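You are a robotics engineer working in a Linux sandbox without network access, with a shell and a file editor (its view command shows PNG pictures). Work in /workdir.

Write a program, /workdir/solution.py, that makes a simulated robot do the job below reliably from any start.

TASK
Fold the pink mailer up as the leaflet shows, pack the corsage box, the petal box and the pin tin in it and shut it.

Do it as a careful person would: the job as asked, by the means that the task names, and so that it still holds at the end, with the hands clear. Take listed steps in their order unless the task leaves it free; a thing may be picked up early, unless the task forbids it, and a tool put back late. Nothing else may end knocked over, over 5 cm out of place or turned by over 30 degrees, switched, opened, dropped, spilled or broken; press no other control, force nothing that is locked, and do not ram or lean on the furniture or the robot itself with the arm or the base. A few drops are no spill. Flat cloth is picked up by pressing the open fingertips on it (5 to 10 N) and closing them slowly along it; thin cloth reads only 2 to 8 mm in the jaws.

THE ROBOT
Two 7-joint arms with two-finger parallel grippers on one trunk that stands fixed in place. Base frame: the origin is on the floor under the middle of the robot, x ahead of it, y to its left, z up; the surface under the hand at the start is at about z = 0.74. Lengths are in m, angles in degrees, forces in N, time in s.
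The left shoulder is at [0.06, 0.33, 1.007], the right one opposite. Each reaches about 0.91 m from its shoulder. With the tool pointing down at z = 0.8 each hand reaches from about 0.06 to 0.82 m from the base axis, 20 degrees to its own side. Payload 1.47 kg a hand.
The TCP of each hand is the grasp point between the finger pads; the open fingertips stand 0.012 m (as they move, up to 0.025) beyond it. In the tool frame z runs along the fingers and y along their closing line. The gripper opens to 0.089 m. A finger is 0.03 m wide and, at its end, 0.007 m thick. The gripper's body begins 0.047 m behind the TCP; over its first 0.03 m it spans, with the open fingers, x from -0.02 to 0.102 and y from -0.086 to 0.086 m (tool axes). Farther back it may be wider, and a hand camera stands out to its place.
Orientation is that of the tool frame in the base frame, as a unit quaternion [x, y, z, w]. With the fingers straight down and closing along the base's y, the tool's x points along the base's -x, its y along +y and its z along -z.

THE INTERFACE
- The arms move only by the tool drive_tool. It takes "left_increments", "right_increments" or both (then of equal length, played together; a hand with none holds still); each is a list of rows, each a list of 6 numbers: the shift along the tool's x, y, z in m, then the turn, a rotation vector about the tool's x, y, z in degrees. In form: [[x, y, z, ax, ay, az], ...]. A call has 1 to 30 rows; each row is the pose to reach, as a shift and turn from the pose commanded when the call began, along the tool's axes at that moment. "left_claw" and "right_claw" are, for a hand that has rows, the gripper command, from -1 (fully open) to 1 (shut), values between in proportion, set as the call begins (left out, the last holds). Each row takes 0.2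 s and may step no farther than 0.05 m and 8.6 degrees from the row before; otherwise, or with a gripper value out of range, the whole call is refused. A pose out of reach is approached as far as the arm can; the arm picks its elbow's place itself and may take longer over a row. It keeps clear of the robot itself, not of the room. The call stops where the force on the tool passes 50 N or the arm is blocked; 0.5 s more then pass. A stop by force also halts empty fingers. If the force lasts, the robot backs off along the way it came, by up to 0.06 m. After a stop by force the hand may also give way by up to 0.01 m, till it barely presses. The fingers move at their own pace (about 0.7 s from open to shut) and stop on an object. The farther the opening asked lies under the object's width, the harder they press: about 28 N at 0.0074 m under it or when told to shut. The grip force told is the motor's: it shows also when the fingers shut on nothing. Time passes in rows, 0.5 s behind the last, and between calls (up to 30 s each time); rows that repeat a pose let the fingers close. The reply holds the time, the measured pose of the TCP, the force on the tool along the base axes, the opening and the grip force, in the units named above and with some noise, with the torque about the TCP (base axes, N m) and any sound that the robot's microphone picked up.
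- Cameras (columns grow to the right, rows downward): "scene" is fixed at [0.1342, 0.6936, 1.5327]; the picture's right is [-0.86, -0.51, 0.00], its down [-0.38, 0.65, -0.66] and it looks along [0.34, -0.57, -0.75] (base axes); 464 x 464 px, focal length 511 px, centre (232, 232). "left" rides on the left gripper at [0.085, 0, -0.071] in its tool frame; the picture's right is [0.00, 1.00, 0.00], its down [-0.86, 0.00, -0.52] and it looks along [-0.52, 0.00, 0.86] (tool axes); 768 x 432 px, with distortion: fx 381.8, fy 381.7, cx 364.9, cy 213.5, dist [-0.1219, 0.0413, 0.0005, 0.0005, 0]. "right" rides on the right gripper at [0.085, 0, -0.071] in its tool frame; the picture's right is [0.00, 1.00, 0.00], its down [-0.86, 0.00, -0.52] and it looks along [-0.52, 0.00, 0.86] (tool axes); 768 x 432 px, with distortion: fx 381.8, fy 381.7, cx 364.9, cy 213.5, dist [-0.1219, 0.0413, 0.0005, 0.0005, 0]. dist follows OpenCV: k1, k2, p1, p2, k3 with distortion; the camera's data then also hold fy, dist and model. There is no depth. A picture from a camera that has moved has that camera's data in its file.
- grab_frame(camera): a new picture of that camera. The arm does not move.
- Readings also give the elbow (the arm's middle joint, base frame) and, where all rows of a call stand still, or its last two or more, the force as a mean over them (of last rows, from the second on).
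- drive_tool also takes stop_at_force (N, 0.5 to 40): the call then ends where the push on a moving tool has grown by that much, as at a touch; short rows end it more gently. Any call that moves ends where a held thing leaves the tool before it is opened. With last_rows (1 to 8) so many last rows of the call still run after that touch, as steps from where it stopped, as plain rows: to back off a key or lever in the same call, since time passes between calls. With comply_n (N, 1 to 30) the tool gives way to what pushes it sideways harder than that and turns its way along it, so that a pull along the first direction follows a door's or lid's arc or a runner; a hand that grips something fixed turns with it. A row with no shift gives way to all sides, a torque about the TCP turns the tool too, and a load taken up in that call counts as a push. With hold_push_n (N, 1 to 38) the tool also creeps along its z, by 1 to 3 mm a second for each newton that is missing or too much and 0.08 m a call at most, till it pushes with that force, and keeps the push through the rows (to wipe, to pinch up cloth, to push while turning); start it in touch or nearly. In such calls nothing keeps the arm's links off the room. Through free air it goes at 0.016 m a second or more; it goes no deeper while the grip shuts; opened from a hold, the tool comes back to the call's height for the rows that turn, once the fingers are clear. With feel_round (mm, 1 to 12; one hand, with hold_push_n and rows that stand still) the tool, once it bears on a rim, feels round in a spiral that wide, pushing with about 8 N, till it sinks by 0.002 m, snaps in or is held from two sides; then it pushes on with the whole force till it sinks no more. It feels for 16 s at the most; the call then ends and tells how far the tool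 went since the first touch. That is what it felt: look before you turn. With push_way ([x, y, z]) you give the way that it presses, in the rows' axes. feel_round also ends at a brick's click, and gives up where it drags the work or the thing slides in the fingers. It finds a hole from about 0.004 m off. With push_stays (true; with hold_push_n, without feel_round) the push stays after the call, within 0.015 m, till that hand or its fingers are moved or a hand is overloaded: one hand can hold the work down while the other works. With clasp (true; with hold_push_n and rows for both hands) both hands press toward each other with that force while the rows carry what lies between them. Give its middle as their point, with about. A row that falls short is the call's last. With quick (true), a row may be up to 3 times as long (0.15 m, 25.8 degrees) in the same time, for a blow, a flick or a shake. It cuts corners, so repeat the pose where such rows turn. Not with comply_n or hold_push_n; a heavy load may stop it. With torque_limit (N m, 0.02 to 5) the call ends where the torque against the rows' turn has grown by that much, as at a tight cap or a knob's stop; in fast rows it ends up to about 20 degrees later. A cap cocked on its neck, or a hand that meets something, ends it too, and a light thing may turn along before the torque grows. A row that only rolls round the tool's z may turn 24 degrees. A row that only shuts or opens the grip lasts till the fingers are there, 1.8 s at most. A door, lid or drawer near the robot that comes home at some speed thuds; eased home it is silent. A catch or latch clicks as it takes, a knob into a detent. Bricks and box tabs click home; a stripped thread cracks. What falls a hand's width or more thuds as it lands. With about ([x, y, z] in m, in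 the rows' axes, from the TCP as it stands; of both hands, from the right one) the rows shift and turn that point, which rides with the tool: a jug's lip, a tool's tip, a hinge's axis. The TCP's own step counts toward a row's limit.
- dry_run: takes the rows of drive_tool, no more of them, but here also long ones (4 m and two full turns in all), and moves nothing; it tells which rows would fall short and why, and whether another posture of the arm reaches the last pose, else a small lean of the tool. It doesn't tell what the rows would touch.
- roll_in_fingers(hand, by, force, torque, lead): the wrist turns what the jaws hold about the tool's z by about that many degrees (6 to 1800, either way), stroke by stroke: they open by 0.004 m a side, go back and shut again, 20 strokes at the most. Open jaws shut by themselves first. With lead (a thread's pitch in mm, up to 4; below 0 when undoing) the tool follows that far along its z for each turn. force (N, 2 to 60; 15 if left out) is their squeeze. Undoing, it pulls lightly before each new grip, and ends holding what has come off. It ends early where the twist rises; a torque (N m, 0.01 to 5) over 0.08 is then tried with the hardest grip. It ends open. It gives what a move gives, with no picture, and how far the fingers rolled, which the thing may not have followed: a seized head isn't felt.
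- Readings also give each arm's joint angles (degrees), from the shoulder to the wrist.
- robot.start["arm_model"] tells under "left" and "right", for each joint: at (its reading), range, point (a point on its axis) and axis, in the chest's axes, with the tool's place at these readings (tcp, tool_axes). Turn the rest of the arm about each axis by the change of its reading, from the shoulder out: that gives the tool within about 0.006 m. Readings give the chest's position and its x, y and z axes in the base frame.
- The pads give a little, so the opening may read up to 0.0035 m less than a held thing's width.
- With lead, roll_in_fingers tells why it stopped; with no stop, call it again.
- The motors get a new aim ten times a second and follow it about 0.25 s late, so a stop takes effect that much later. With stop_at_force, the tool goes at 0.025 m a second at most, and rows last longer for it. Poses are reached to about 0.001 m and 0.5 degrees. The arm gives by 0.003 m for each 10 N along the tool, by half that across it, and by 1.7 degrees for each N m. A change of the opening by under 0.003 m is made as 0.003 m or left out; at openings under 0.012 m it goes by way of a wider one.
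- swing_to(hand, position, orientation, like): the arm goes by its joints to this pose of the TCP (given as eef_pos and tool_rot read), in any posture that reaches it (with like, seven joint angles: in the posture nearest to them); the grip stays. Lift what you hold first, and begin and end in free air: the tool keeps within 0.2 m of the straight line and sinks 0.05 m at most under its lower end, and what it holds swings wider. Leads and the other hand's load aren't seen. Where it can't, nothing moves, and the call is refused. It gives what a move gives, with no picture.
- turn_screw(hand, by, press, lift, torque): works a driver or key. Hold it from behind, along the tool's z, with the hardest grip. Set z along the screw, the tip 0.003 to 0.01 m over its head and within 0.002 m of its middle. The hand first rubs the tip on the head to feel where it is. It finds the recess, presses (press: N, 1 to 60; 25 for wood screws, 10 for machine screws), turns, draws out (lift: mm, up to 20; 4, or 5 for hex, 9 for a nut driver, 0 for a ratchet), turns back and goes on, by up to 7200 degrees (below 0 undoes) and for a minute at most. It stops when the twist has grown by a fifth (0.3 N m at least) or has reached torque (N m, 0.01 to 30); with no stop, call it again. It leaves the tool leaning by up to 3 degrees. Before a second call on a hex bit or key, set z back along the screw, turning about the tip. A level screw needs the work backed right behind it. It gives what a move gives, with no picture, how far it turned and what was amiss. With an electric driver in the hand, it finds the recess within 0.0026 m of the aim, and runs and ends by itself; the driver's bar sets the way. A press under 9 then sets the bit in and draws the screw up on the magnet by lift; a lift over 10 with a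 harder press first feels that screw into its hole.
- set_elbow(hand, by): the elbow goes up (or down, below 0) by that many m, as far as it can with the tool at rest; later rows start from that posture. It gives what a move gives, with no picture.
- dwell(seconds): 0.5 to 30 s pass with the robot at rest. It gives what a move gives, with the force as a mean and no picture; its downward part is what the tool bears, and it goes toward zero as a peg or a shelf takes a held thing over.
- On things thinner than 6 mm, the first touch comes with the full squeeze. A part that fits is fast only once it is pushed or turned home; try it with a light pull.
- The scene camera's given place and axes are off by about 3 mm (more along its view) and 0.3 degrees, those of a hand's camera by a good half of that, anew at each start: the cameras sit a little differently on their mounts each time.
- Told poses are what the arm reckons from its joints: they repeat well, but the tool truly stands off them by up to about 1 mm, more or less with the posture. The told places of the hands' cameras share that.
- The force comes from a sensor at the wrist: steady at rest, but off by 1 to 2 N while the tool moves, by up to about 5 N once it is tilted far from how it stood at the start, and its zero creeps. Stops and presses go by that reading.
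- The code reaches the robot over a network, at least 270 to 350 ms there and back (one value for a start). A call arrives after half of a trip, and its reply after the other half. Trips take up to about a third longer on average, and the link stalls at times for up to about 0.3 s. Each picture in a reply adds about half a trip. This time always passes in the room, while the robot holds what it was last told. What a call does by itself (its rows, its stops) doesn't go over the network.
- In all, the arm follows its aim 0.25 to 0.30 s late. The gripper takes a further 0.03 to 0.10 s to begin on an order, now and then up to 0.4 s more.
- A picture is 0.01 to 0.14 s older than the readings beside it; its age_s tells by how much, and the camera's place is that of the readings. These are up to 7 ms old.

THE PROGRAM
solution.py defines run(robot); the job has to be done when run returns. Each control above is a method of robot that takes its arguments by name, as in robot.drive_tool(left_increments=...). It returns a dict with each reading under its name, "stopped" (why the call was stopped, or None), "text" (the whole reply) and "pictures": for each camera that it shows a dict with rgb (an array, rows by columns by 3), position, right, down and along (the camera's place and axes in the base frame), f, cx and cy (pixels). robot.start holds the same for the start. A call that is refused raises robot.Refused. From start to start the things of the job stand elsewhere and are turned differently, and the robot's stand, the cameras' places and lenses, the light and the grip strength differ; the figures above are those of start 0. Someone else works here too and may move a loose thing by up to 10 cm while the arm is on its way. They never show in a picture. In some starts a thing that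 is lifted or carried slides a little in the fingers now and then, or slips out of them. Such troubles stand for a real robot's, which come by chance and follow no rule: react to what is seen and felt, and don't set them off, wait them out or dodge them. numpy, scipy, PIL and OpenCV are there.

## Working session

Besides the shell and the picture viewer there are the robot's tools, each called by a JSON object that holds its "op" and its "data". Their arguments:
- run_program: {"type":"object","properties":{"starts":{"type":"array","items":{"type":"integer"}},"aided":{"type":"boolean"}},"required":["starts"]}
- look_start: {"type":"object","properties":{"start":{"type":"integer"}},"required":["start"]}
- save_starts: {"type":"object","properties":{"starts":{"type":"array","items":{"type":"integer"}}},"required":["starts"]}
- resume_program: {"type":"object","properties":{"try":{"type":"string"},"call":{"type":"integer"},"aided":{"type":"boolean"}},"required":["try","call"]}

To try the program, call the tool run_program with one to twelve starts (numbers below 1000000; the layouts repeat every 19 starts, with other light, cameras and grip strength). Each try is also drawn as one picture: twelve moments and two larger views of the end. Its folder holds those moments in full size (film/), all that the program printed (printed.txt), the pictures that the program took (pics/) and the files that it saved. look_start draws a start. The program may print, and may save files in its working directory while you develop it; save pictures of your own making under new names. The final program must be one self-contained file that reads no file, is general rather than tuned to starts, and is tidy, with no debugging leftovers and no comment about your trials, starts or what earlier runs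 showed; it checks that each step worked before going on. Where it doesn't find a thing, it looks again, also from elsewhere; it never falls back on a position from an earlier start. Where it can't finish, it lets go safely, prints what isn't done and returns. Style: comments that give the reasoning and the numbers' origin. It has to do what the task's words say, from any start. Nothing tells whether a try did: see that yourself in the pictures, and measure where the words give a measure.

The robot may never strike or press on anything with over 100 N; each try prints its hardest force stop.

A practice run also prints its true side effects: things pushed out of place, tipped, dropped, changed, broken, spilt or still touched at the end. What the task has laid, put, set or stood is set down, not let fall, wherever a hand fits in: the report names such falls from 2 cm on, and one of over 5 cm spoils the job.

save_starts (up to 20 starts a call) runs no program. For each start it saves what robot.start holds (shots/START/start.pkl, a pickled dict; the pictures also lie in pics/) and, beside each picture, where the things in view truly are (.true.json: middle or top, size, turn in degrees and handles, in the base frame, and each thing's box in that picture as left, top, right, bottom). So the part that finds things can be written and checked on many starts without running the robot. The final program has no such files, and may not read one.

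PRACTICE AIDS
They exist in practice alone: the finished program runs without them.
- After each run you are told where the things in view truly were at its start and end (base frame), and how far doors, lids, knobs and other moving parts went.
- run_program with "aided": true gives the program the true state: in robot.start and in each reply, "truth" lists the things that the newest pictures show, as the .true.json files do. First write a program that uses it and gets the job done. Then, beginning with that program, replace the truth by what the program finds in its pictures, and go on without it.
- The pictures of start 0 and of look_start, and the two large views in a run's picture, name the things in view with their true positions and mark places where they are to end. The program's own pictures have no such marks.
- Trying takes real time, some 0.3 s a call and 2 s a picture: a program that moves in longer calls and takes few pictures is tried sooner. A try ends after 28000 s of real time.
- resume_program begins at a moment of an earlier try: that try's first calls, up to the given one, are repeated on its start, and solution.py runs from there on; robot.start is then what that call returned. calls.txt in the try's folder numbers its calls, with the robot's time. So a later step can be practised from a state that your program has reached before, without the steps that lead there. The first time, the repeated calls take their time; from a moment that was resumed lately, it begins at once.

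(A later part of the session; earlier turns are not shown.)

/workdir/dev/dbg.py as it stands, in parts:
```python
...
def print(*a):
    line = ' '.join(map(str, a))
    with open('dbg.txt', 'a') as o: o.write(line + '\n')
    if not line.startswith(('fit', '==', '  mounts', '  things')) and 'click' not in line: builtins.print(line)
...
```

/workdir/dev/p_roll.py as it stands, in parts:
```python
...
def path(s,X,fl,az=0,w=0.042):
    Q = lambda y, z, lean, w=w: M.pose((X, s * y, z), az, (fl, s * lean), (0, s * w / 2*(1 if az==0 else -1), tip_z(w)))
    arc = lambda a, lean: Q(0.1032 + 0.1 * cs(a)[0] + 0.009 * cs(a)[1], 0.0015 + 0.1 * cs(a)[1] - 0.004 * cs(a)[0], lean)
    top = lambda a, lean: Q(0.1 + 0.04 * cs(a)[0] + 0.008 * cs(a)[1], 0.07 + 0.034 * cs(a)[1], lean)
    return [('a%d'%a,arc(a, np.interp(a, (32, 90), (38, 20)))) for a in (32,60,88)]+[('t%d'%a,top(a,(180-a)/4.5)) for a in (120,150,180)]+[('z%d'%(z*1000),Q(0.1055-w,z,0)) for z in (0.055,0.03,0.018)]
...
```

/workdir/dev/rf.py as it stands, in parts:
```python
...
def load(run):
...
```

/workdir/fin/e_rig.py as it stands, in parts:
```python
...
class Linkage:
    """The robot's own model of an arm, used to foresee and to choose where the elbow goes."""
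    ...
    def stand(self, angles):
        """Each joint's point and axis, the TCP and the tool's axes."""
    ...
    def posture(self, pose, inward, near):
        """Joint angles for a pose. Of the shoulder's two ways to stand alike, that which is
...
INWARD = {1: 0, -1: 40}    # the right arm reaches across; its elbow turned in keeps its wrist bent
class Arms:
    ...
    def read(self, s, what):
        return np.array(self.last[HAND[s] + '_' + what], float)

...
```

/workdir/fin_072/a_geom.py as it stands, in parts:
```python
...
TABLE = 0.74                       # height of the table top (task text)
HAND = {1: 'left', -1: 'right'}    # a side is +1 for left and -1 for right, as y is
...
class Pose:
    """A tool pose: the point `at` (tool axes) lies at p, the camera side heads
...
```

{"op": "run_program", "data": {"starts": [105,102,4,6,8,13,14], "aided": true}}

```text
start 105: the program ran to its end; ended at 789 s after 377 calls; force stops 0; side effects: none; picture: runs/073_start105/film.png
truly, at the start (base frame, m): pink mailer middle [0.427, 0.19, 0.741], turned -58.0 degrees; corsage box middle [0.413, -0.169, 0.756], turned 106.0 degrees; pink mailer inside top [0.43, 0.192, 0.743], turned -58.0 degrees; petal box middle [0.495, -0.146, 0.755], turned 106.0 degrees; pin tin middle [0.576, -0.123, 0.754], turned 106.0 degrees; pink mailer back wall middle [0.506, 0.239, 0.741], turned to -0.0 degrees (shut 90.0, open 0.0); pink mailer right back ear middle [0.572, 0.13, 0.741], turned to 0.0 degrees (shut 90.0, open 0.0); pink mailer lid middle [0.584, 0.287, 0.741], turned to -0.0 degrees (shut 90.0, open 0.0); pink mailer right outer wall middle [0.498, 0.075, 0.741], turned to 0.0 degrees (shut 90.0, open 0.0); pink mailer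 left back ear middle [0.438, 0.346, 0.741], turned to 0.0 degrees (shut 90.0, open 0.0); pink mailer right lid wing middle [0.645, 0.189, 0.741], turned to 0.0 degrees (shut 90.0, open 0.0); pink mailer front wall middle [0.348, 0.141, 0.741], turned to 0.0 degrees (shut 90.0, open 0.0); pink mailer left outer wall middle [0.356, 0.304, 0.741], turned to 0.0 degrees (shut 90.0, open 0.0); pink mailer right wall top middle [0.516, 0.045, 0.741], turned to 0.0 degrees (shut 90.0, open 0.0); pink mailer left lid wing middle [0.524, 0.385, 0.741], turned to 0.0 degrees (shut 90.0, open 0.0); pink mailer left wall top middle [0.337, 0.334, 0.741], turned to 0.0 degrees (shut 90.0, open 0.0)
truly, at the end (base frame, m): pink mailer middle [0.445, 0.207, 0.741], turned -89.0 degrees; pink mailer left wall top middle [0.443, 0.307, 0.804], turned to 92.3 degrees (shut 90.0, open 0.0); pink mailer left outer wall middle [0.443, 0.311, 0.773], turned to 89.6 degrees (shut 90.0, open 0.0); pink mailer left lid wing middle [0.444, 0.3, 0.779], turned to 89.0 degrees (shut 90.0, open 0.0); pink mailer left inner wall middle [0.443, 0.304, 0.773], turned to 87.1 degrees (shut 90.0, open 0.0); pink mailer right wall top middle [0.447, 0.107, 0.804], turned to 92.3 degrees (shut 90.0, open 0.0); pink mailer lid middle [0.446, 0.207, 0.802], turned to 91.5 degrees (shut 90.0, open 0.0); pink mailer right outer wall middle [0.447, 0.104, 0.773], turned to 89.6 degrees (shut 90.0, open 0.0); pink mailer back wall middle [0.506, 0.208, 0.773], turned to 90.7 degrees (shut 90.0, open 0.0); pink mailer tuck flap middle [0.386, 0.206, 0.772], turned to 88.1 degrees (shut 90.0, open 0.0); pink mailer front wall middle [0.383, 0.206, 0.773], turned to 89.7 degrees (shut 90.0, open 0.0); pink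 mailer right inner wall middle [0.447, 0.111, 0.773], turned to 87.1 degrees (shut 90.0, open 0.0); pink mailer right lid wing middle [0.447, 0.121, 0.779], turned to 103.2 degrees (shut 90.0, open 0.0); order board middle [0.495, -0.146, 0.743], turned 106.0 degrees
truly, parts that move: pink mailer back wall turns from 90 (shut) to 0 (open) degrees: -0 at the start, -0.1 to 163.4 on the way, 90.7 at the end; pink mailer right back ear turns from 90 (shut) to 0 (open) degrees: 0 at the start, -78.8 to 160.2 on the way, 89.6 at the end; pink mailer lid turns from 90 (shut) to 0 (open) degrees: -0 at the start, -78.4 to 91.5 on the way, 91.5 at the end; pink mailer right outer wall turns from 90 (shut) to 0 (open) degrees: 0 at the start, -0.7 to 90.4 on the way, 89.6 at the end; pink mailer left back ear turns from 90 (shut) to 0 (open) degrees: 0 at the start, -78.8 to 158.5 on the way, 89.5 at the end; pink mailer right lid wing turns from 90 (shut) to 0 (open) degrees: 0 at the start, 0 to 172 on the way, 103.2 at the end; pink mailer front wall turns from 90 (shut) to 0 (open) degrees: 0 at the start, 0 to 161 on the way, 89.7 at the end; pink mailer left outer wall turns from 90 (shut) to 0 (open) degrees: 0 at the start, 0 to 90.4 on the way, 89.6 at the end
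  #265 pack: stopped in row 6 (right hand): the held thing left the tool; the commanded pose is now the measured one
packing the petal box: stopped in row 6 (right hand): the held thing left the tool; the commanded pose is now the measured one; looking again
The mailer is folded, packed and shut.

start 102: the program ran to its end; ended at 675 s after 334 calls; force stops 0; side effects: none; picture: runs/073_start102/film.png
truly, at the start (base frame, m): pink mailer middle [0.369, 0.181, 0.741], turned -90.0 degrees; corsage box middle [0.267, -0.149, 0.756], turned 84.0 degrees; pink mailer inside top [0.373, 0.181, 0.743], turned -90.0 degrees; petal box middle [0.351, -0.158, 0.755], turned 84.0 degrees; pin tin middle [0.436, -0.167, 0.754], turned 84.0 degrees; order board middle [0.351, -0.158, 0.743], turned 84.0 degrees; pink mailer right inner wall middle [0.369, -0.023, 0.741], turned to 0.0 degrees (shut 90.0, open 0.0); pink mailer right wall top middle [0.369, 0.011, 0.741], turned to 0.0 degrees (shut 90.0, open 0.0); pink mailer right back ear middle [0.461, 0.053, 0.741], turned to 0.0 degrees (shut 90.0, open 0.0); pink mailer right outer wall middle [0.369, 0.046, 0.741], turned to 0.0 degrees (shut 90.0, open 0.0); pink mailer back wall middle [0.463, 0.181, 0.741], turned to -0.0 degrees (shut 90.0, open 0.0); pink mailer left back ear middle [0.462, 0.308, 0.741], turned to 0.0 degrees (shut 90.0, open 0.0); pink mailer left outer wall middle [0.37, 0.316, 0.741], turned to 0.0 degrees (shut 90.0, open 0.0); pink mailer right lid wing middle [0.555, 0.065, 0.741], turned to 0.0 degrees (shut 90.0, open 0.0); pink mailer front wall middle [0.277, 0.181, 0.741], turned to 0.0 degrees (shut 90.0, open 0.0); pink mailer left wall top middle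 [0.37, 0.351, 0.741], turned to 0.0 degrees (shut 90.0, open 0.0)
truly, at the end (base frame, m): pink mailer middle [0.446, 0.21, 0.741], turned -91.0 degrees; pink mailer left wall top middle [0.448, 0.31, 0.804], turned to 93.1 degrees (shut 90.0, open 0.0); pink mailer left outer wall middle [0.448, 0.313, 0.773], turned to 89.6 degrees (shut 90.0, open 0.0); pink mailer left lid wing middle [0.448, 0.302, 0.779], turned to 89.0 degrees (shut 90.0, open 0.0); pink mailer left inner wall middle [0.448, 0.306, 0.773], turned to 86.2 degrees (shut 90.0, open 0.0); pink mailer lid middle [0.447, 0.21, 0.802], turned to 91.5 degrees (shut 90.0, open 0.0); pink mailer right wall top middle [0.445, 0.11, 0.804], turned to 92.3 degrees (shut 90.0, open 0.0); pink mailer back wall middle [0.508, 0.209, 0.773], turned to 90.7 degrees (shut 90.0, open 0.0); pink mailer tuck flap middle [0.388, 0.211, 0.772], turned to 88.1 degrees (shut 90.0, open 0.0); pink mailer front wall middle [0.385, 0.211, 0.773], turned to 89.7 degrees (shut 90.0, open 0.0); pink mailer right outer wall middle [0.445, 0.106, 0.773], turned to 89.6 degrees (shut 90.0, open 0.0); pink mailer right inner wall middle [0.445, 0.114, 0.773], turned to 87.0 degrees (shut 90.0, open 0.0); pink mailer right lid wing middle [0.446, 0.123, 0.779], turned to 103.2 degrees (shut 90.0, open 0.0); order board middle [0.351, -0.158, 0.743], turned 84.0 degrees; mailer leaflet middle [0.84, 0.33, 0.873], turned -106.0 degrees
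truly, parts that move: pink mailer right inner wall turns from 90 (shut) to 0 (open) degrees: 0 at the start, 0 to 108.5 on the way, 87 at the end; pink mailer right wall top turns from 90 (shut) to 0 (open) degrees: 0 at the start, 0 to 99 on the way, 92.3 at the end; pink mailer right back ear turns from 90 (shut) to 0 (open) degrees: 0 at the start, -78.8 to 155.5 on the way, 89.6 at the end; pink mailer right outer wall turns from 90 (shut) to 0 (open) degrees: 0 at the start, -0.1 to 90.4 on the way, 89.6 at the end; pink mailer back wall turns from 90 (shut) to 0 (open) degrees: -0 at the start, -0.1 to 163.1 on the way, 90.7 at the end; pink mailer left back ear turns from 90 (shut) to 0 (open) degrees: 0 at the start, -78.8 to 157.8 on the way, 89.6 at the end; pink mailer left outer wall turns from 90 (shut) to 0 (open) degrees: 0 at the start, 0 to 90.4 on the way, 89.6 at the end; pink mailer right lid wing turns from 90 (shut) to 0 (open) degrees: 0 at the start, 0 to 172 on the way, 103.2 at the end
The mailer is folded, packed and shut.

start 4: the program ran to its end; ended at 739 s after 363 calls; force stops 0; side effects: none; picture: runs/073_start4/film.png
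truly, at the start (base frame, m): pink mailer middle [0.585, 0.284, 0.741], turned -40.0 degrees; corsage box middle [0.614, -0.275, 0.756], turned -147.0 degrees; pink mailer inside top [0.588, 0.287, 0.743], turned -40.0 degrees; petal box middle [0.567, -0.204, 0.755], turned -147.0 degrees; pin tin middle [0.52, -0.133, 0.754], turned -147.0 degrees; pink mailer front wall middle [0.526, 0.213, 0.741], turned to 0.0 degrees (shut 90.0, open 0.0); pink mailer left front ear middle [0.429, 0.295, 0.741], turned to -0.0 degrees (shut 90.0, open 0.0); pink mailer right front ear middle [0.624, 0.132, 0.741], turned to -0.0 degrees (shut 90.0, open 0.0); pink mailer left outer wall middle [0.482, 0.37, 0.741], turned to 0.0 degrees (shut 90.0, open 0.0); order board middle [0.567, -0.204, 0.743], turned -147.0 degrees; pink mailer left wall top middle [0.455, 0.393, 0.741], turned to 0.0 degrees (shut 90.0, open 0.0); pink mailer right outer wall middle [0.689, 0.197, 0.741], turned to 0.0 degrees (shut 90.0, open 0.0); pink mailer back wall middle [0.645, 0.355, 0.741], turned to -0.0 degrees (shut 90.0, open 0.0); pink mailer left inner wall middle [0.429, 0.415, 0.741], turned to 0.0 degrees (shut 90.0, open 0.0); pink mailer right wall top middle [0.715, 0.175, 0.741], turned to 0.0 degrees (shut 90.0, open 0.0); pink mailer left back ear middle [0.546, 0.436, 0.741], turned to 0.0 degrees (shut 90.0, open 0.0)
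truly, at the end (base frame, m): pink mailer middle [0.44, 0.207, 0.741], turned -88.0 degrees; pink mailer left wall top middle [0.438, 0.307, 0.804], turned to 91.3 degrees (shut 90.0, open 0.0); pink mailer left outer wall middle [0.438, 0.311, 0.773], turned to 89.6 degrees (shut 90.0, open 0.0); pink mailer left lid wing middle [0.439, 0.3, 0.779], turned to 89.0 degrees (shut 90.0, open 0.0); pink mailer left inner wall middle [0.438, 0.304, 0.773], turned to 88.0 degrees (shut 90.0, open 0.0); pink mailer right wall top middle [0.443, 0.107, 0.804], turned to 92.3 degrees (shut 90.0, open 0.0); pink mailer lid middle [0.441, 0.207, 0.802], turned to 91.5 degrees (shut 90.0, open 0.0); pink mailer right outer wall middle [0.443, 0.104, 0.773], turned to 89.6 degrees (shut 90.0, open 0.0); pink mailer back wall middle [0.502, 0.209, 0.773], turned to 90.7 degrees (shut 90.0, open 0.0); pink mailer tuck flap middle [0.382, 0.206, 0.772], turned to 88.1 degrees (shut 90.0, open 0.0); pink mailer front wall middle [0.379, 0.206, 0.773], turned to 89.7 degrees (shut 90.0, open 0.0); pink mailer right inner wall middle [0.443, 0.111, 0.773], turned to 87.1 degrees (shut 90.0, open 0.0); pink mailer right lid wing middle [0.443, 0.121, 0.779], turned to 103.2 degrees (shut 90.0, open 0.0); order board middle [0.567, -0.204, 0.743], turned -147.0 degrees
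truly, parts that move: pink mailer front wall turns from 90 (shut) to 0 (open) degrees: 0 at the start, -0.5 to 160.4 on the way, 89.7 at the end; pink mailer left front ear turns from 90 (shut) to 0 (open) degrees: -0 at the start, -75.3 to 164.2 on the way, 89.5 at the end; pink mailer right front ear turns from 90 (shut) to 0 (open) degrees: -0 at the start, -75.3 to 164.4 on the way, 89.5 at the end; pink mailer left outer wall turns from 90 (shut) to 0 (open) degrees: 0 at the start, 0 to 90.4 on the way, 89.6 at the end; pink mailer left wall top turns from 90 (shut) to 0 (open) degrees: 0 at the start, 0 to 98.5 on the way, 91.3 at the end; pink mailer right outer wall turns from 90 (shut) to 0 (open) degrees: 0 at the start, -0.8 to 90.4 on the way, 89.6 at the end; pink mailer back wall turns from 90 (shut) to 0 (open) degrees: -0 at the start, -0.2 to 163 on the way, 90.7 at the end; pink mailer left inner wall turns from 90 (shut) to 0 (open) degrees: 0 at the start, 0 to 109.4 on the way, 88 at the end
The mailer is folded, packed and shut.

start 6: the program ran to its end; ended at 763 s after 365 calls; force stops 0; side effects: none; picture: runs/073_start6/film.png
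truly, at the start (base frame, m): pink mailer middle [0.49, 0.278, 0.741], turned -69.0 degrees; corsage box middle [0.573, -0.177, 0.756], turned -133.0 degrees; pink mailer inside top [0.494, 0.28, 0.743], turned -69.0 degrees; petal box middle [0.511, -0.119, 0.755], turned -133.0 degrees; pin tin middle [0.449, -0.061, 0.754], turned -133.0 degrees; order board middle [0.511, -0.119, 0.743], turned -133.0 degrees; pink mailer front wall middle [0.404, 0.245, 0.741], turned to 0.0 degrees (shut 90.0, open 0.0); pink mailer left front ear middle [0.359, 0.365, 0.741], turned to -0.0 degrees (shut 90.0, open 0.0); pink mailer right front ear middle [0.45, 0.127, 0.741], turned to -0.0 degrees (shut 90.0, open 0.0); pink mailer right inner wall middle [0.563, 0.087, 0.741], turned to 0.0 degrees (shut 90.0, open 0.0); pink mailer left outer wall middle [0.443, 0.404, 0.741], turned to 0.0 degrees (shut 90.0, open 0.0); pink mailer right outer wall middle [0.538, 0.152, 0.741], turned to 0.0 degrees (shut 90.0, open 0.0); pink mailer right wall top middle [0.551, 0.119, 0.741], turned to 0.0 degrees (shut 90.0, open 0.0); pink mailer left wall top middle [0.43, 0.437, 0.741], turned to 0.0 degrees (shut 90.0, open 0.0); pink mailer back wall middle [0.578, 0.311, 0.741], turned to -0.0 degrees (shut 90.0, open 0.0); pink mailer left inner wall middle [0.418, 0.469, 0.741], turned to 0.0 degrees (shut 90.0, open 0.0)
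truly, at the end (base frame, m): pink mailer middle [0.443, 0.208, 0.741], turned -88.0 degrees; pink mailer left wall top middle [0.439, 0.308, 0.804], turned to 93.2 degrees (shut 90.0, open 0.0); pink mailer left outer wall middle [0.439, 0.311, 0.773], turned to 89.6 degrees (shut 90.0, open 0.0); pink mailer left inner wall middle [0.44, 0.304, 0.773], turned to 86.2 degrees (shut 90.0, open 0.0); pink mailer right wall top middle [0.447, 0.107, 0.804], turned to 92.2 degrees (shut 90.0, open 0.0); pink mailer lid middle [0.444, 0.208, 0.802], turned to 91.5 degrees (shut 90.0, open 0.0); pink mailer right outer wall middle [0.447, 0.104, 0.773], turned to 89.6 degrees (shut 90.0, open 0.0); pink mailer tuck flap middle [0.385, 0.205, 0.772], turned to 88.1 degrees (shut 90.0, open 0.0); pink mailer front wall middle [0.382, 0.205, 0.773], turned to 89.7 degrees (shut 90.0, open 0.0); pink mailer back wall middle [0.504, 0.21, 0.773], turned to 90.7 degrees (shut 90.0, open 0.0); pink mailer right inner wall middle [0.447, 0.111, 0.773], turned to 87.2 degrees (shut 90.0, open 0.0); pink mailer right lid wing middle [0.447, 0.121, 0.779], turned to 103.2 degrees (shut 90.0, open 0.0); order board middle [0.511, -0.119, 0.743], turned -133.0 degrees
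truly, parts that move: pink mailer front wall turns from 90 (shut) to 0 (open) degrees: 0 at the start, 0 to 159.5 on the way, 89.7 at the end; pink mailer left front ear turns from 90 (shut) to 0 (open) degrees: -0 at the start, -72.3 to 164.2 on the way, 89.5 at the end; pink mailer right front ear turns from 90 (shut) to 0 (open) degrees: -0 at the start, -72.3 to 163.9 on the way, 89.5 at the end; pink mailer right inner wall turns from 90 (shut) to 0 (open) degrees: 0 at the start, 0 to 109.2 on the way, 87.2 at the end; pink mailer left outer wall turns from 90 (shut) to 0 (open) degrees: 0 at the start, 0 to 90.4 on the way, 89.6 at the end; pink mailer right outer wall turns from 90 (shut) to 0 (open) degrees: 0 at the start, -0.7 to 90.4 on the way, 89.6 at the end; pink mailer right wall top turns from 90 (shut) to 0 (open) degrees: 0 at the start, 0 to 99 on the way, 92.2 at the end; pink mailer left wall top turns from 90 (shut) to 0 (open) degrees: 0 at the start, 0 to 99.2 on the way, 93.2 at the end
The mailer is folded, packed and shut.

start 8: the program ran to its end; ended at 741 s after 364 calls; force stops 0; side effects: none; picture: runs/073_start8/film.png
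truly, at the start (base frame, m): pink mailer middle [0.438, 0.255, 0.741], turned -103.0 degrees; corsage box middle [0.511, 0.004, 0.756], turned 34.0 degrees; pink mailer inside top [0.442, 0.254, 0.743], turned -103.0 degrees; petal box middle [0.559, -0.066, 0.755], turned 34.0 degrees; pin tin middle [0.607, -0.136, 0.754], turned 34.0 degrees; order board middle [0.559, -0.066, 0.743], turned 34.0 degrees; pink mailer front wall middle [0.347, 0.276, 0.741], turned to 0.0 degrees (shut 90.0, open 0.0); pink mailer left outer wall middle [0.468, 0.387, 0.741], turned to 0.0 degrees (shut 90.0, open 0.0); pink mailer left front ear middle [0.377, 0.4, 0.741], turned to -0.0 degrees (shut 90.0, open 0.0); pink mailer right inner wall middle [0.392, 0.056, 0.741], turned to 0.0 degrees (shut 90.0, open 0.0); pink mailer left wall top middle [0.476, 0.421, 0.741], turned to 0.0 degrees (shut 90.0, open 0.0); pink mailer back wall middle [0.529, 0.234, 0.741], turned to -0.0 degrees (shut 90.0, open 0.0); pink mailer right wall top middle [0.4, 0.089, 0.741], turned to 0.0 degrees (shut 90.0, open 0.0); pink mailer left back ear middle [0.556, 0.359, 0.741], turned to 0.0 degrees (shut 90.0, open 0.0); pink mailer right back ear middle [0.499, 0.11, 0.741], turned to 0.0 degrees (shut 90.0, open 0.0); pink mailer left inner wall middle [0.483, 0.454, 0.741], turned to 0.0 degrees (shut 90.0, open 0.0)
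truly, at the end (base frame, m): pink mailer left wall top middle [0.443, 0.331, 0.804], turned to 94.0 degrees (shut 90.0, open 0.0); pink mailer left outer wall middle [0.443, 0.334, 0.773], turned to 89.6 degrees (shut 90.0, open 0.0); pink mailer left lid wing middle [0.444, 0.323, 0.779], turned to 89.3 degrees (shut 90.0, open 0.0); pink mailer left inner wall middle [0.443, 0.327, 0.773], turned to 85.3 degrees (shut 90.0, open 0.0); pink mailer right wall top middle [0.448, 0.13, 0.805], turned to 89.2 degrees (shut 90.0, open 0.0); pink mailer lid middle [0.446, 0.23, 0.802], turned to 91.5 degrees (shut 90.0, open 0.0); pink mailer tuck flap middle [0.387, 0.229, 0.772], turned to 88.1 degrees (shut 90.0, open 0.0); pink mailer right outer wall middle [0.448, 0.127, 0.773], turned to 89.6 degrees (shut 90.0, open 0.0); pink mailer front wall middle [0.384, 0.229, 0.773], turned to 89.7 degrees (shut 90.0, open 0.0); pink mailer back wall middle [0.507, 0.232, 0.773], turned to 90.7 degrees (shut 90.0, open 0.0); pink mailer right inner wall middle [0.448, 0.134, 0.774], turned to 90.1 degrees (shut 90.0, open 0.0); pink mailer right lid wing middle [0.448, 0.144, 0.779], turned to 103.2 degrees (shut 90.0, open 0.0); order board middle [0.559, -0.066, 0.743], turned 34.0 degrees
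truly, parts that move: pink mailer front wall turns from 90 (shut) to 0 (open) degrees: 0 at the start, 0 to 161.1 on the way, 89.7 at the end; pink mailer left outer wall turns from 90 (shut) to 0 (open) degrees: 0 at the start, 0 to 90.4 on the way, 89.6 at the end; pink mailer left front ear turns from 90 (shut) to 0 (open) degrees: -0 at the start, -78 to 164 on the way, 89.5 at the end; pink mailer right inner wall turns from 90 (shut) to 0 (open) degrees: 0 at the start, 0 to 109.5 on the way, 90.1 at the end; pink mailer left wall top turns from 90 (shut) to 0 (open) degrees: 0 at the start, 0 to 99.1 on the way, 94 at the end; pink mailer back wall turns from 90 (shut) to 0 (open) degrees: -0 at the start, -0.2 to 163 on the way, 90.7 at the end; pink mailer right wall top turns from 90 (shut) to 0 (open) degrees: 0 at the start, 0 to 98.8 on the way, 89.2 at the end; pink mailer left back ear turns from 90 (shut) to 0 (open) degrees: 0 at the start, -78.8 to 161.2 on the way, 89.6 at the end
The mailer is folded, packed and shut.

start 13: the program ran to its end; ended at 10 s after 5 calls; force stops 0; side effects: none; picture: runs/073_start13/film.png
truly, at the start (base frame, m): pink mailer middle [0.403, 0.238, 0.741], turned -34.0 degrees; corsage box middle [0.507, -0.215, 0.756], turned -137.0 degrees; pink mailer inside top [0.405, 0.241, 0.743], turned -34.0 degrees; petal box middle [0.448, -0.153, 0.755], turned -137.0 degrees; pin tin middle [0.39, -0.091, 0.754], turned -137.0 degrees; order board middle [0.448, -0.153, 0.743], turned -137.0 degrees; pink mailer back wall middle [0.455, 0.315, 0.741], turned to -0.0 degrees (shut 90.0, open 0.0); pink mailer front wall middle [0.351, 0.161, 0.741], turned to 0.0 degrees (shut 90.0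, open 0.0); pink mailer left outer wall middle [0.291, 0.314, 0.741], turned to 0.0 degrees (shut 90.0, open 0.0); pink mailer left back ear middle [0.349, 0.385, 0.741], turned to 0.0 degrees (shut 90.0, open 0.0); pink mailer left front ear middle [0.246, 0.233, 0.741], turned to -0.0 degrees (shut 90.0, open 0.0); pink mailer left wall top middle [0.263, 0.333, 0.741], turned to 0.0 degrees (shut 90.0, open 0.0); pink mailer right outer wall middle [0.515, 0.162, 0.741], turned to 0.0 degrees (shut 90.0, open 0.0); pink mailer right front ear middle [0.457, 0.09, 0.741], turned to -0.0 degrees (shut 90.0, open 0.0); pink mailer right back ear middle [0.56, 0.242, 0.741], turned to 0.0 degrees (shut 90.0, open 0.0); pink mailer left inner wall middle [0.234, 0.352, 0.741], turned to 0.0 degrees (shut 90.0, open 0.0)
truly, at the end (base frame, m): pink mailer middle [0.403, 0.238, 0.741], turned -34.0 degrees; corsage box middle [0.507, -0.215, 0.756], turned -137.0 degrees; pink mailer inside top [0.405, 0.241, 0.743], turned -34.0 degrees; petal box middle [0.448, -0.153, 0.755], turned -137.0 degrees; pin tin middle [0.39, -0.091, 0.754], turned -137.0 degrees; order board middle [0.448, -0.153, 0.743], turned -137.0 degrees; pink mailer back wall middle [0.455, 0.315, 0.741], turned to -0.0 degrees (shut 90.0, open 0.0); pink mailer front wall middle [0.351, 0.161, 0.741], turned to 0.0 degrees (shut 90.0, open 0.0); pink mailer left outer wall middle [0.291, 0.314, 0.741], turned to 0.0 degrees (shut 90.0, open 0.0); pink mailer left back ear middle [0.349, 0.385, 0.741], turned to 0.0 degrees (shut 90.0, open 0.0); pink mailer left front ear middle [0.246, 0.233, 0.741], turned to -0.0 degrees (shut 90.0, open 0.0); pink mailer left wall top middle [0.263, 0.333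, 0.741], turned to 0.0 degrees (shut 90.0, open 0.0); pink mailer right outer wall middle [0.515, 0.162, 0.741], turned to 0.0 degrees (shut 90.0, open 0.0); pink mailer right back ear middle [0.56, 0.242, 0.741], turned to 0.0 degrees (shut 90.0, open 0.0); pink mailer left inner wall middle [0.234, 0.352, 0.741], turned to 0.0 degrees (shut 90.0, open 0.0); pink mailer lid middle [0.507, 0.391, 0.741], turned to 0.0 degrees (shut 90.0, open 0.0)
truly, parts that move: pink mailer back wall turns from 90 (shut) to 0 (open) degrees: -0 at the start, -0 to -0 on the way, -0 at the end; pink mailer front wall turns from 90 (shut) to 0 (open) degrees: 0 at the start, 0 to 0 on the way, 0 at the end; pink mailer left outer wall turns from 90 (shut) to 0 (open) degrees: 0 at the start, 0 to 0 on the way, 0 at the end; pink mailer left back ear turns from 90 (shut) to 0 (open) degrees: 0 at the start, 0 to 0 on the way, 0 at the end; pink mailer left front ear turns from 90 (shut) to 0 (open) degrees: -0 at the start, -0 to -0 on the way, -0 at the end; pink mailer left wall top turns from 90 (shut) to 0 (open) degrees: 0 at the start, 0 to 0 on the way, 0 at the end; pink mailer right outer wall turns from 90 (shut) to 0 (open) degrees: 0 at the start, 0 to 0 on the way, 0 at the end; pink mailer right front ear turns from 90 (shut) to 0 (open) degrees: -0 at the start, -0 to -0 on the way, -0 at the end
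  #1 swing: the right forearm leant on something, up to 27 N
  #1 swing: stopped (right hand): the arm was blocked; the commanded pose is now the measured one
Stopped: stopped (right hand): the arm was blocked; the commanded pose is now the measured one. Not done: finding the things, folding the mailer, packing, shutting the mailer.

start 14: the program ran to its end; ended at 696 s after 352 calls; force stops 0; side effects: none; picture: runs/073_start14/film.png
truly, at the start (base frame, m): pink mailer middle [0.524, 0.228, 0.741], turned -78.0 degrees; corsage box middle [0.531, -0.099, 0.756], turned -46.0 degrees; pink mailer inside top [0.528, 0.229, 0.743], turned -78.0 degrees; petal box middle [0.47, -0.159, 0.755], turned -46.0 degrees; pin tin middle [0.409, -0.218, 0.754], turned -46.0 degrees; pink mailer back wall middle [0.615, 0.248, 0.741], turned to -0.0 degrees (shut 90.0, open 0.0); pink mailer left back ear middle [0.587, 0.372, 0.741], turned to 0.0 degrees (shut 90.0, open 0.0); pink mailer left outer wall middle [0.495, 0.36, 0.741], turned to 0.0 degrees (shut 90.0, open 0.0); pink mailer lid middle [0.704, 0.267, 0.741], turned to -0.0 degrees (shut 90.0, open 0.0); pink mailer front wall middle [0.434, 0.208, 0.741], turned to 0.0 degrees (shut 90.0, open 0.0); pink mailer right back ear middle [0.641, 0.123, 0.741], turned to 0.0 degrees (shut 90.0, open 0.0); order board middle [0.47, -0.159, 0.743], turned -46.0 degrees; pink mailer left wall top middle [0.488, 0.394, 0.741], turned to 0.0 degrees (shut 90.0, open 0.0); pink mailer right outer wall middle [0.553, 0.096, 0.741], turned to 0.0 degrees (shut 90.0, open 0.0); pink mailer left lid wing middle [0.681, 0.38, 0.741], turned to 0.0 degrees (shut 90.0, open 0.0); pink mailer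 left front ear middle [0.407, 0.333, 0.741], turned to -0.0 degrees (shut 90.0, open 0.0)
truly, at the end (base frame, m): pink mailer middle [0.445, 0.207, 0.741], turned -89.0 degrees; pink mailer left wall top middle [0.444, 0.307, 0.804], turned to 93.4 degrees (shut 90.0, open 0.0); pink mailer left outer wall middle [0.444, 0.31, 0.773], turned to 89.6 degrees (shut 90.0, open 0.0); pink mailer left lid wing middle [0.445, 0.299, 0.779], turned to 89.0 degrees (shut 90.0, open 0.0); pink mailer left inner wall middle [0.444, 0.303, 0.773], turned to 85.9 degrees (shut 90.0, open 0.0); pink mailer right wall top middle [0.447, 0.107, 0.804], turned to 90.9 degrees (shut 90.0, open 0.0); pink mailer lid middle [0.446, 0.207, 0.802], turned to 91.5 degrees (shut 90.0, open 0.0); pink mailer back wall middle [0.506, 0.207, 0.773], turned to 90.7 degrees (shut 90.0, open 0.0); pink mailer right outer wall middle [0.447, 0.103, 0.773], turned to 89.6 degrees (shut 90.0, open 0.0); pink mailer tuck flap middle [0.387, 0.206, 0.772], turned to 88.1 degrees (shut 90.0, open 0.0); pink mailer front wall middle [0.384, 0.206, 0.773], turned to 89.7 degrees (shut 90.0, open 0.0); pink mailer right inner wall middle [0.447, 0.11, 0.773], turned to 88.5 degrees (shut 90.0, open 0.0); pink mailer right lid wing middle [0.447, 0.12, 0.779], turned to 103.2 degrees (shut 90.0, open 0.0); order board middle [0.47, -0.159, 0.743], turned -46.0 degrees
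truly, parts that move: pink mailer back wall turns from 90 (shut) to 0 (open) degrees: -0 at the start, -0.1 to 163.4 on the way, 90.7 at the end; pink mailer left back ear turns from 90 (shut) to 0 (open) degrees: 0 at the start, -78.8 to 160 on the way, 89.6 at the end; pink mailer left outer wall turns from 90 (shut) to 0 (open) degrees: 0 at the start, 0 to 90.4 on the way, 89.6 at the end; pink mailer lid turns from 90 (shut) to 0 (open) degrees: -0 at the start, -78.4 to 91.5 on the way, 91.5 at the end; pink mailer front wall turns from 90 (shut) to 0 (open) degrees: 0 at the start, 0 to 160.6 on the way, 89.7 at the end; pink mailer right back ear turns from 90 (shut) to 0 (open) degrees: 0 at the start, -78.8 to 154.2 on the way, 89.5 at the end; pink mailer left wall top turns from 90 (shut) to 0 (open) degrees: 0 at the start, 0 to 99 on the way, 93.4 at the end; pink mailer right outer wall turns from 90 (shut) to 0 (open) degrees: 0 at the start, -1 to 90.4 on the way, 89.6 at the end
The mailer is folded, packed and shut.
```

```bash
cd /workdir; cut -c1-330 runs/073_start13/trace.txt | head -12; cat runs/073_start13/calls.txt | cut -c1-300; grep -n "def survey" -A48 fin/g_flat.py; sed -n 1,138p fin/e_rig.py
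```

```text
#1 t=2 swing:822 | l [5, 26, 319] F[0, 0, 0] w88.8 | r [-326, -251, 286] F[0, 0, 0] w88.8 |  | q [53, -34, -30, 128, -17, 83, -150] [62, -21, -35, 125, -10, 70, -129] ey-403 SWING_TO
   >> the right forearm leant on something, up to 27 N
   >> stopped (right hand): the arm was blocked; the commanded pose is now the measured one
#2 t=4 clear:1007 | l [5, 26, 319] F[0, 0, 0] w84.8 | r [-326, -251, 286] F[0, 0, 0] w88.8 |  | q [53, -34, -30, 128, -17, 83, -150] [62, -21, -35, 125, -10, 70, -129] ey-403
#3 t=6 clear:1011 | l [4, 25, 389] F[0, 0, 0] w84.8 | r [-326, -251, 286] F[0, 0, 0] w88.8 |  | q [54, -32, -28, 115, -14, 93, -151] [62, -21, -35, 125, -10, 70, -129] ey-403
#4 t=7 clear:1007 | l [4, 26, 389] F[0, 0, 0] w84.8 | r [-326, -251, 286] F[0, 0, 0] w84.8 |  | q [54, -32, -28, 115, -14, 94, -151] [62, -21, -35, 125, -10, 70, -129] ey-403
#5 t=10 clear:1011 | l [4, 25, 389] F[0, 0, 0] w84.8 | r [-330, -252, 356] F[0, 0, 0] w84.8 |  | q [54, -32, -28, 115, -14, 94, -151] [62, -22, -33, 114, -9, 82, -130] ey-403
1 2.5 s swing_to
2 3.6 s drive_tool
3 5.8 s drive_tool
4 7.4 s drive_tool
5 9.5 s drive_tool
21:def survey(job):
22-    """Finds the things, the blank and the table's edge."""
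23-    views = [job.view(camera, job.robot.start) for camera in job.mounts]
24-    job.swing(-1, Pose((0.42, -0.24, TABLE + 0.27), 0), centre=True)
25-    job.swing(1, Pose((0.45, 0.32, TABLE + 0.27), 0), centre=True)
26-    note_things(job, views)
27-    for x, y in ((0.6, -0.2), (0.45, -0.3), (0.6, -0.05)):
28-        if len(job.things) == len(ITEMS):
29-            break
30-        job.go(-1, Pose((x, y, TABLE + 0.3), 0))
31-        note_things(job, [job.view('right'), job.view('scene')])
32-    if len(job.things) < len(ITEMS):
33-        raise GiveUp('not found: ' + ', '.join(set(ITEMS) - set(job.things)))
34-
35-    for shift in ((0, 0, 0), (-0.04, 0.03, 0.06), (0.03, -0.03, 0.1)):
36-        job.state = search_mailer([job.view(camera) for camera in job.mounts], {})
37-        over_blank(job, shift)
38-        views = [job.view(HAND[s]) for s in HAND]
39-        job.edge = table_edge(views, WORK_Y)
40-        if job.fit(views) and job.edge:
41-            return
42-    raise GiveUp("the blank or the table's edge was not found")
43-
44-
45-def slide_blank(job, goal):
46-    """Slides and turns the blank with a shut hand pressed on each side flap. Card grips the table about
47-    as well as the fingertips do, so it follows only 0.75 of their shift and half of their turn."""
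48-    for _ in range(7):
49-        over_blank(job)
50-        M = job.look()
51-        if np.linalg.norm(M.o - goal.o) < 0.008 and abs(M.psi - goal.psi) < 3:
52-            return M
53-        shift, turn = goal.o - M.o, goal.psi - M.psi
54-        spots = {s: M.vec(*0.137 * cs(90 * s + np.clip(turn, -28, 28)), 0) for s in HAND}
55-        if abs(turn) > 15:                              # turned first, where the left arm has room
56-            shift[0] = max(shift[0], 0.39 - M.o[0])
57-        if beyond_reach(-1, M.o + spots[-1]) > 0:       # the left hand draws it nearer by the front wall
58-            turn, spots = 0, {1: M.vec(-0.093, 0, 0)}
59-            job.go(-1, job.aim[-1].moved((-0.05, -0.2, 0)))
60-        part = 1 / max(1, abs(turn) / 27, np.linalg.norm(shift) / 0.13)     # at most what keeps the fingers on the flaps
61-        shift, turn = shift * part, turn * part
62-
63-        def finger(s, k, z):
64-            """At part k of the stroke; it starts back by half of what it will slip."""
65-            p = M.pt(0, 0, z) + (k - 0.125) / 0.75 * shift + spin((0, 0, 1), (k - 0.25) / 0.5 * turn) @ spots[s]
66-            return Pose(p, 0, (lean[s], 0), TIP).up(0.015 * cs(lean[s])[1])
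67-
68-        # Pushing away from the shoulder, the folded left arm would dig in, so its finger trails like a brush.
69-        lean = {1: 0, -1: 0}


# ---------------------------------------------------------------- the arms

class Hitch(Exception):
    """A step did not go as planned; the hands are to be cleared and the step tried again."""


class Slip(Hitch):
    """The robot reports that what a hand held has left it."""


class GiveUp(Exception):
    """The job can't be finished."""


def shoulder(s):
    return V(0.06, 0.33 * s, 1.007)


def heading_from(s, p):
    """Heading of a point from this side's shoulder; the wrist turns about 175 degrees either way of it."""
    x, y, _ = p - shoulder(s)
    return math.degrees(math.atan2(y, x))


def beyond_reach(s, p):
    """How far a point lies outside of what an upright tool reaches with the elbow still bent."""
    return np.linalg.norm((p - shoulder(s))[:2]) - 0.66


class Linkage:
    """The robot's own model of an arm, used to foresee and to choose where the elbow goes."""

    def __init__(self, model, side):
        self.model, self.side = {k: np.array(v, float) for k, v in model.items()}, side

    def stand(self, angles):
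        """Each joint's point and axis, the TCP and the tool's axes."""
        m, R, t, points, axes = self.model, np.eye(3), V(0, 0, shoulder(1)[2]), [], []
        for point, axis, change in zip(m['point'], m['axis'], angles - m['at']):
            points.append(R @ point + t)
            axes.append(R @ axis)
            Q = spin(axis, change)
            R, t = R @ Q, t + R @ (point - Q @ point)
        return np.array(points), np.array(axes), R @ m['tcp'] + t, R @ m['tool_axes'].T

    def inward(self, angles):
        """How far the elbow is turned from its highest place toward the other arm."""
        points = self.stand(angles)[0]
        axis, elbow = points[4] - points[0], points[3] - points[0]
        across = np.cross(axis, (0, 0, 1))
        up = np.cross(across, axis) / np.linalg.norm(axis)
        return self.side * math.degrees(math.atan2(elbow @ across, elbow @ up))

    def step(self, angles, pose, inward=None):
        """One step toward a pose with the least turning of the joints, which is how the arm follows its rows."""
        points, axes, tcp, R = self.stand(angles)
        J = np.c_[np.cross(axes, tcp - points), axes].T
        error = np.r_[pose.tcp - tcp, cv2.Rodrigues(pose.R @ R.T)[0].ravel()]
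        if inward is not None:
            now = self.inward(angles)
            J = np.vstack([J, [self.inward(angles + e) - now for e in np.eye(7)]])
            error = np.r_[error, math.radians(inward - now)]
        change = np.degrees(J.T @ np.linalg.solve(J @ J.T + 1e-4 * np.eye(len(J)), error))
        return angles + change * min(1, 20 / (abs(change).max() + 1e-9))

    def elbows(self, angles, rows):
        """Where the elbow will be after each row."""
        for row in rows:
            for _ in range(3):
                angles = self.step(angles, row)
            yield self.stand(angles)[0][3]

    def posture(self, pose, inward, near):
        """Joint angles for a pose. Of the shoulder's two ways to stand alike, that which is
        nearer to the angles given is taken, unless it is near the joints' ends at 175 degrees."""
        s, heading = self.side, heading_from(self.side, pose.tcp)
        angles = V(-s * heading, 20, 0, 110, 0, 80, s * (pose.az - heading))
        for part in np.r_[np.linspace(0, 1, 10), np.ones(10)]:
            angles = self.step(angles, Pose(pose.p, pose.az, part * pose.lean, pose.at), part * inward)
        ways = [np.r_[wrap(angles[:3] * (1, k, 1) + V(90, 0, 90) * (1 - k)), angles[3:]] for k in (1, -1)]
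        return min(ways, key=lambda q: abs(q - near).max() + 1000 * max(0, abs(q[:3]).max() - 135))


ELBOW_Y = -0.375   # the room's wall stands as near as y = -0.52, and the arm is 0.12 m thick on that side
INWARD = {1: 0, -1: 40}    # the right arm reaches across; its elbow turned in keeps its wrist bent


class Arms:
    """Moves the tools along poses in the base frame. Everything is keyed by side."""

    def __init__(self, robot):
        self.robot, self.last, self.aim, self.clicks = robot, robot.start, {}, 0
        self.linkage = {s: Linkage(robot.start['arm_model'][HAND[s]], s) for s in HAND}
        for s in HAND:
            self.sync(s)

    def read(self, s, what):
        return np.array(self.last[HAND[s] + '_' + what], float)

    def opening(self, s):
        return float(self.read(s, 'opening'))

    def push(self, s):
        """Upward force on the tool."""
        return self.read(s, 'force')[2]

    def pose(self, s):
        p = self.read(s, 'eef_pos')
        near = self.aim[s].az if s in self.aim else heading_from(s, p) + s * self.read(s, 'joint angles')[6]
        return Pose.of(p, Rot.from_quat(self.read(s, 'tool_rot')).as_matrix(), near)

    def sync(self, s):
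        """Rows count from the commanded pose, which a stop resets to the measured one."""
        self.aim[s] = self.pose(s).about(self.aim[s].at if s in self.aim else (0, 0, 0))

    def call(self, control, **arguments):
        try:
            self.last = getattr(self.robot, control)(**arguments)
        except self.robot.Refused as refusal:
            raise Hitch('%s was refused: %s' % (control, refusal))
        self.clicks += sum(line.count('click') for line in self.last['text'].split('\n') if line.startswith('heard'))

    def line(self, start, poses, step=0.04, turn=8.0):
        """Rows from start through the poses, none longer than step (m) and turn (degrees)."""
        rows = []
        for a, b in zip([start, *poses], poses):
            n = max(1, math.ceil(np.linalg.norm(b.tcp - a.tcp) / step), math.ceil(abs(b.az - a.az) / turn))
            while True:
                part = [a.toward(b, k / n) for k in range(n + 1)]
                if all(np.linalg.norm(u.tcp - v.tcp) <= step + 1e-6 and turn_between(u.R, v.R) <= turn + 1e-3
                       for u, v in zip(part, part[1:])):
                    break
                n += 1
            rows += part[1:]
        return rows
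```

```bash
cd /workdir; ls shots | tr '\n' ' '; ls -d runs/*start13 runs/*start32 runs/*start108 2>/dev/null; cat > /tmp/q.py <<'EOF'
import pickle,glob,numpy as np,sys
sys.path.insert(0,'/workdir')
import subprocess
src=''.join(open(f).read() for f in sorted(glob.glob('/workdir/fin/*.py')))
exec(src)
np.set_printoptions(precision=3,suppress=True,linewidth=200)
for n in sorted(int(d.split('/')[-2]) for d in glob.glob('/workdir/shots/*/start.pkl')):
    st=pickle.load(open(f'/workdir/shots/{n}/start.pkl','rb'))
    out=[]
    for s,P in ((-1,Pose((0.42, -0.24, TABLE + 0.27), 0)),):
        L=Linkage(st['arm_model'][HAND[s]],s); q=np.array(st[HAND[s]+'_joint angles'])
        e=L.posture(P,INWARD[s],0)
        ys=[L.stand(a)[0][:,1].min() for a in np.linspace(q,e,15)]
        ey=[L.stand(a)[0][3,1] for a in np.linspace(q,e,15)]
        ty=[L.stand(a)[2][1] for a in np.linspace(q,e,15)]
        print(n,n%19,q.round(),e.round(),'tcp',np.array(st['right_eef_pos']),'elbow0 %.3f min %.3f all %.3f tcp %.3f'%(ey[0],min(ey),min(ys),min(ty)))
EOF
python /tmp/q.py
```

```text
0 1 10 11 12 13 14 15 16 17 18 2 3 4 5 6 7 8 9 runs/052_start13
runs/055_start13
runs/058_start13
runs/065_start108
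runs/073_start13
0 0 [ -52.   41.   85.   96.  -41.   82. -142.] [-53. -39.  53. 128.  30.  79. -14.] tcp [ 0.586 -0.23   0.992] elbow0 -0.452 min -0.452 all -0.482 tcp -0.240
1 1 [  89.  -38.  -63.  122.  -34.   80. -141.] [-53. -39.  53. 128.  30.  79. -14.] tcp [ 0.461 -0.258  1.005] elbow0 -0.493 min -0.493 all -0.512 tcp -0.281
2 2 [  81.  -34.  -49.  116.  -25.   89. -142.] [-53. -39.  53. 128.  30.  79. -14.] tcp [ 0.429 -0.238  1.083] elbow0 -0.471 min -0.471 all -0.493 tcp -0.247
3 3 [  58.  -43.  -33.  127.  -22.   91. -148.] [-53. -39.  53. 128.  30.  79. -14.] tcp [ 0.362 -0.289  1.084] elbow0 -0.488 min -0.488 all -0.500 tcp -0.289
4 4 [  28.   -5.    2.  117.    0.   68. -150.] [-53. -39.  53. 128.  30.  79. -14.] tcp [ 0.45  -0.107  0.997] elbow0 -0.316 min -0.321 all -0.344 tcp -0.240
5 5 [  82.  -26.  -49.  122.  -20.   77. -140.] [-53. -39.  53. 128.  30.  79. -14.] tcp [ 0.428 -0.177  1.032] elbow0 -0.433 min -0.434 all -0.458 tcp -0.240
6 6 [  54.  -10.  -25.  118.   -4.   71. -149.] [-53. -39.  53. 128.  30.  79. -14.] tcp [ 0.444 -0.13   1.02 ] elbow0 -0.344 min -0.352 all -0.374 tcp -0.240
7 7 [  83.  -21.  -50.  120.  -17.   74. -141.] [-53. -39.  53. 128.  30.  79. -14.] tcp [ 0.435 -0.157  1.025] elbow0 -0.410 min -0.415 all -0.438 tcp -0.240
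8 8 [  30.    1.    4.  107.   -0.   72. -146.] [-53. -39.  53. 128.  30.  79. -14.] tcp [ 0.459 -0.059  1.022] elbow0 -0.298 min -0.315 all -0.338 tcp -0.240
9 9 [  82.  -25.  -50.  123.  -20.   74. -140.] [-53. -39.  53. 128.  30.  79. -14.] tcp [ 0.43  -0.171  1.017] elbow0 -0.426 min -0.429 all -0.451 tcp -0.240
10 10 [  55.  -10.  -25.  116.   -4.   73. -149.] [-53. -39.  53. 128.  30.  79. -14.] tcp [ 0.444 -0.131  1.03 ] elbow0 -0.345 min -0.353 all -0.375 tcp -0.240
11 11 [  74.  -44.  -41.  123.  -27.   92. -139.] [-53. -39.  53. 128.  30.  79. -14.] tcp [ 0.383 -0.26   1.083] elbow0 -0.506 min -0.506 all -0.524 tcp -0.265
12 12 [  72.  -46.  -40.  127.  -28.   91. -139.] [-53. -39.  53. 128.  30.  79. -14.] tcp [ 0.375 -0.27   1.069] elbow0 -0.516 min -0.516 all -0.532 tcp -0.275
13 13 [  83.  -21.  -52.  124.  -17.   70. -141.] [-53. -39.  53. 128.  30.  79. -14.] tcp [ 0.435 -0.159  0.999] elbow0 -0.409 min -0.414 all -0.436 tcp -0.240
14 14 [  34.   -7.   -5.  113.   -0.   74. -150.] [-53. -39.  53. 128.  30.  79. -14.] tcp [ 0.449 -0.113  1.036] elbow0 -0.323 min -0.329 all -0.351 tcp -0.240
15 15 [  42.   -8.  -13.  119.   -2.   69. -150.] [-53. -39.  53. 128.  30.  79. -14.] tcp [ 0.446 -0.125  1.004] elbow0 -0.331 min -0.338 all -0.359 tcp -0.240
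16 16 [  74.  -43.  -43.  128.  -28.   87. -139.] [-53. -39.  53. 128.  30.  79. -14.] tcp [ 0.388 -0.253  1.05 ] elbow0 -0.505 min -0.505 all -0.522 tcp -0.263
17 17 [-70. -23.  44. 124.  17.  74. 147.] [-53. -39.  53. 128.  30.  79. -14.] tcp [ 0.437 -0.455  1.02 ] elbow0 -0.241 min -0.241 all -0.455 tcp -0.455
18 18 [  65.  -31.  -37.  123.  -18.   83. -145.] [-53. -39.  53. 128.  30.  79. -14.] tcp [ 0.405 -0.225  1.066] elbow0 -0.446 min -0.446 all -0.466 tcp -0.240
```

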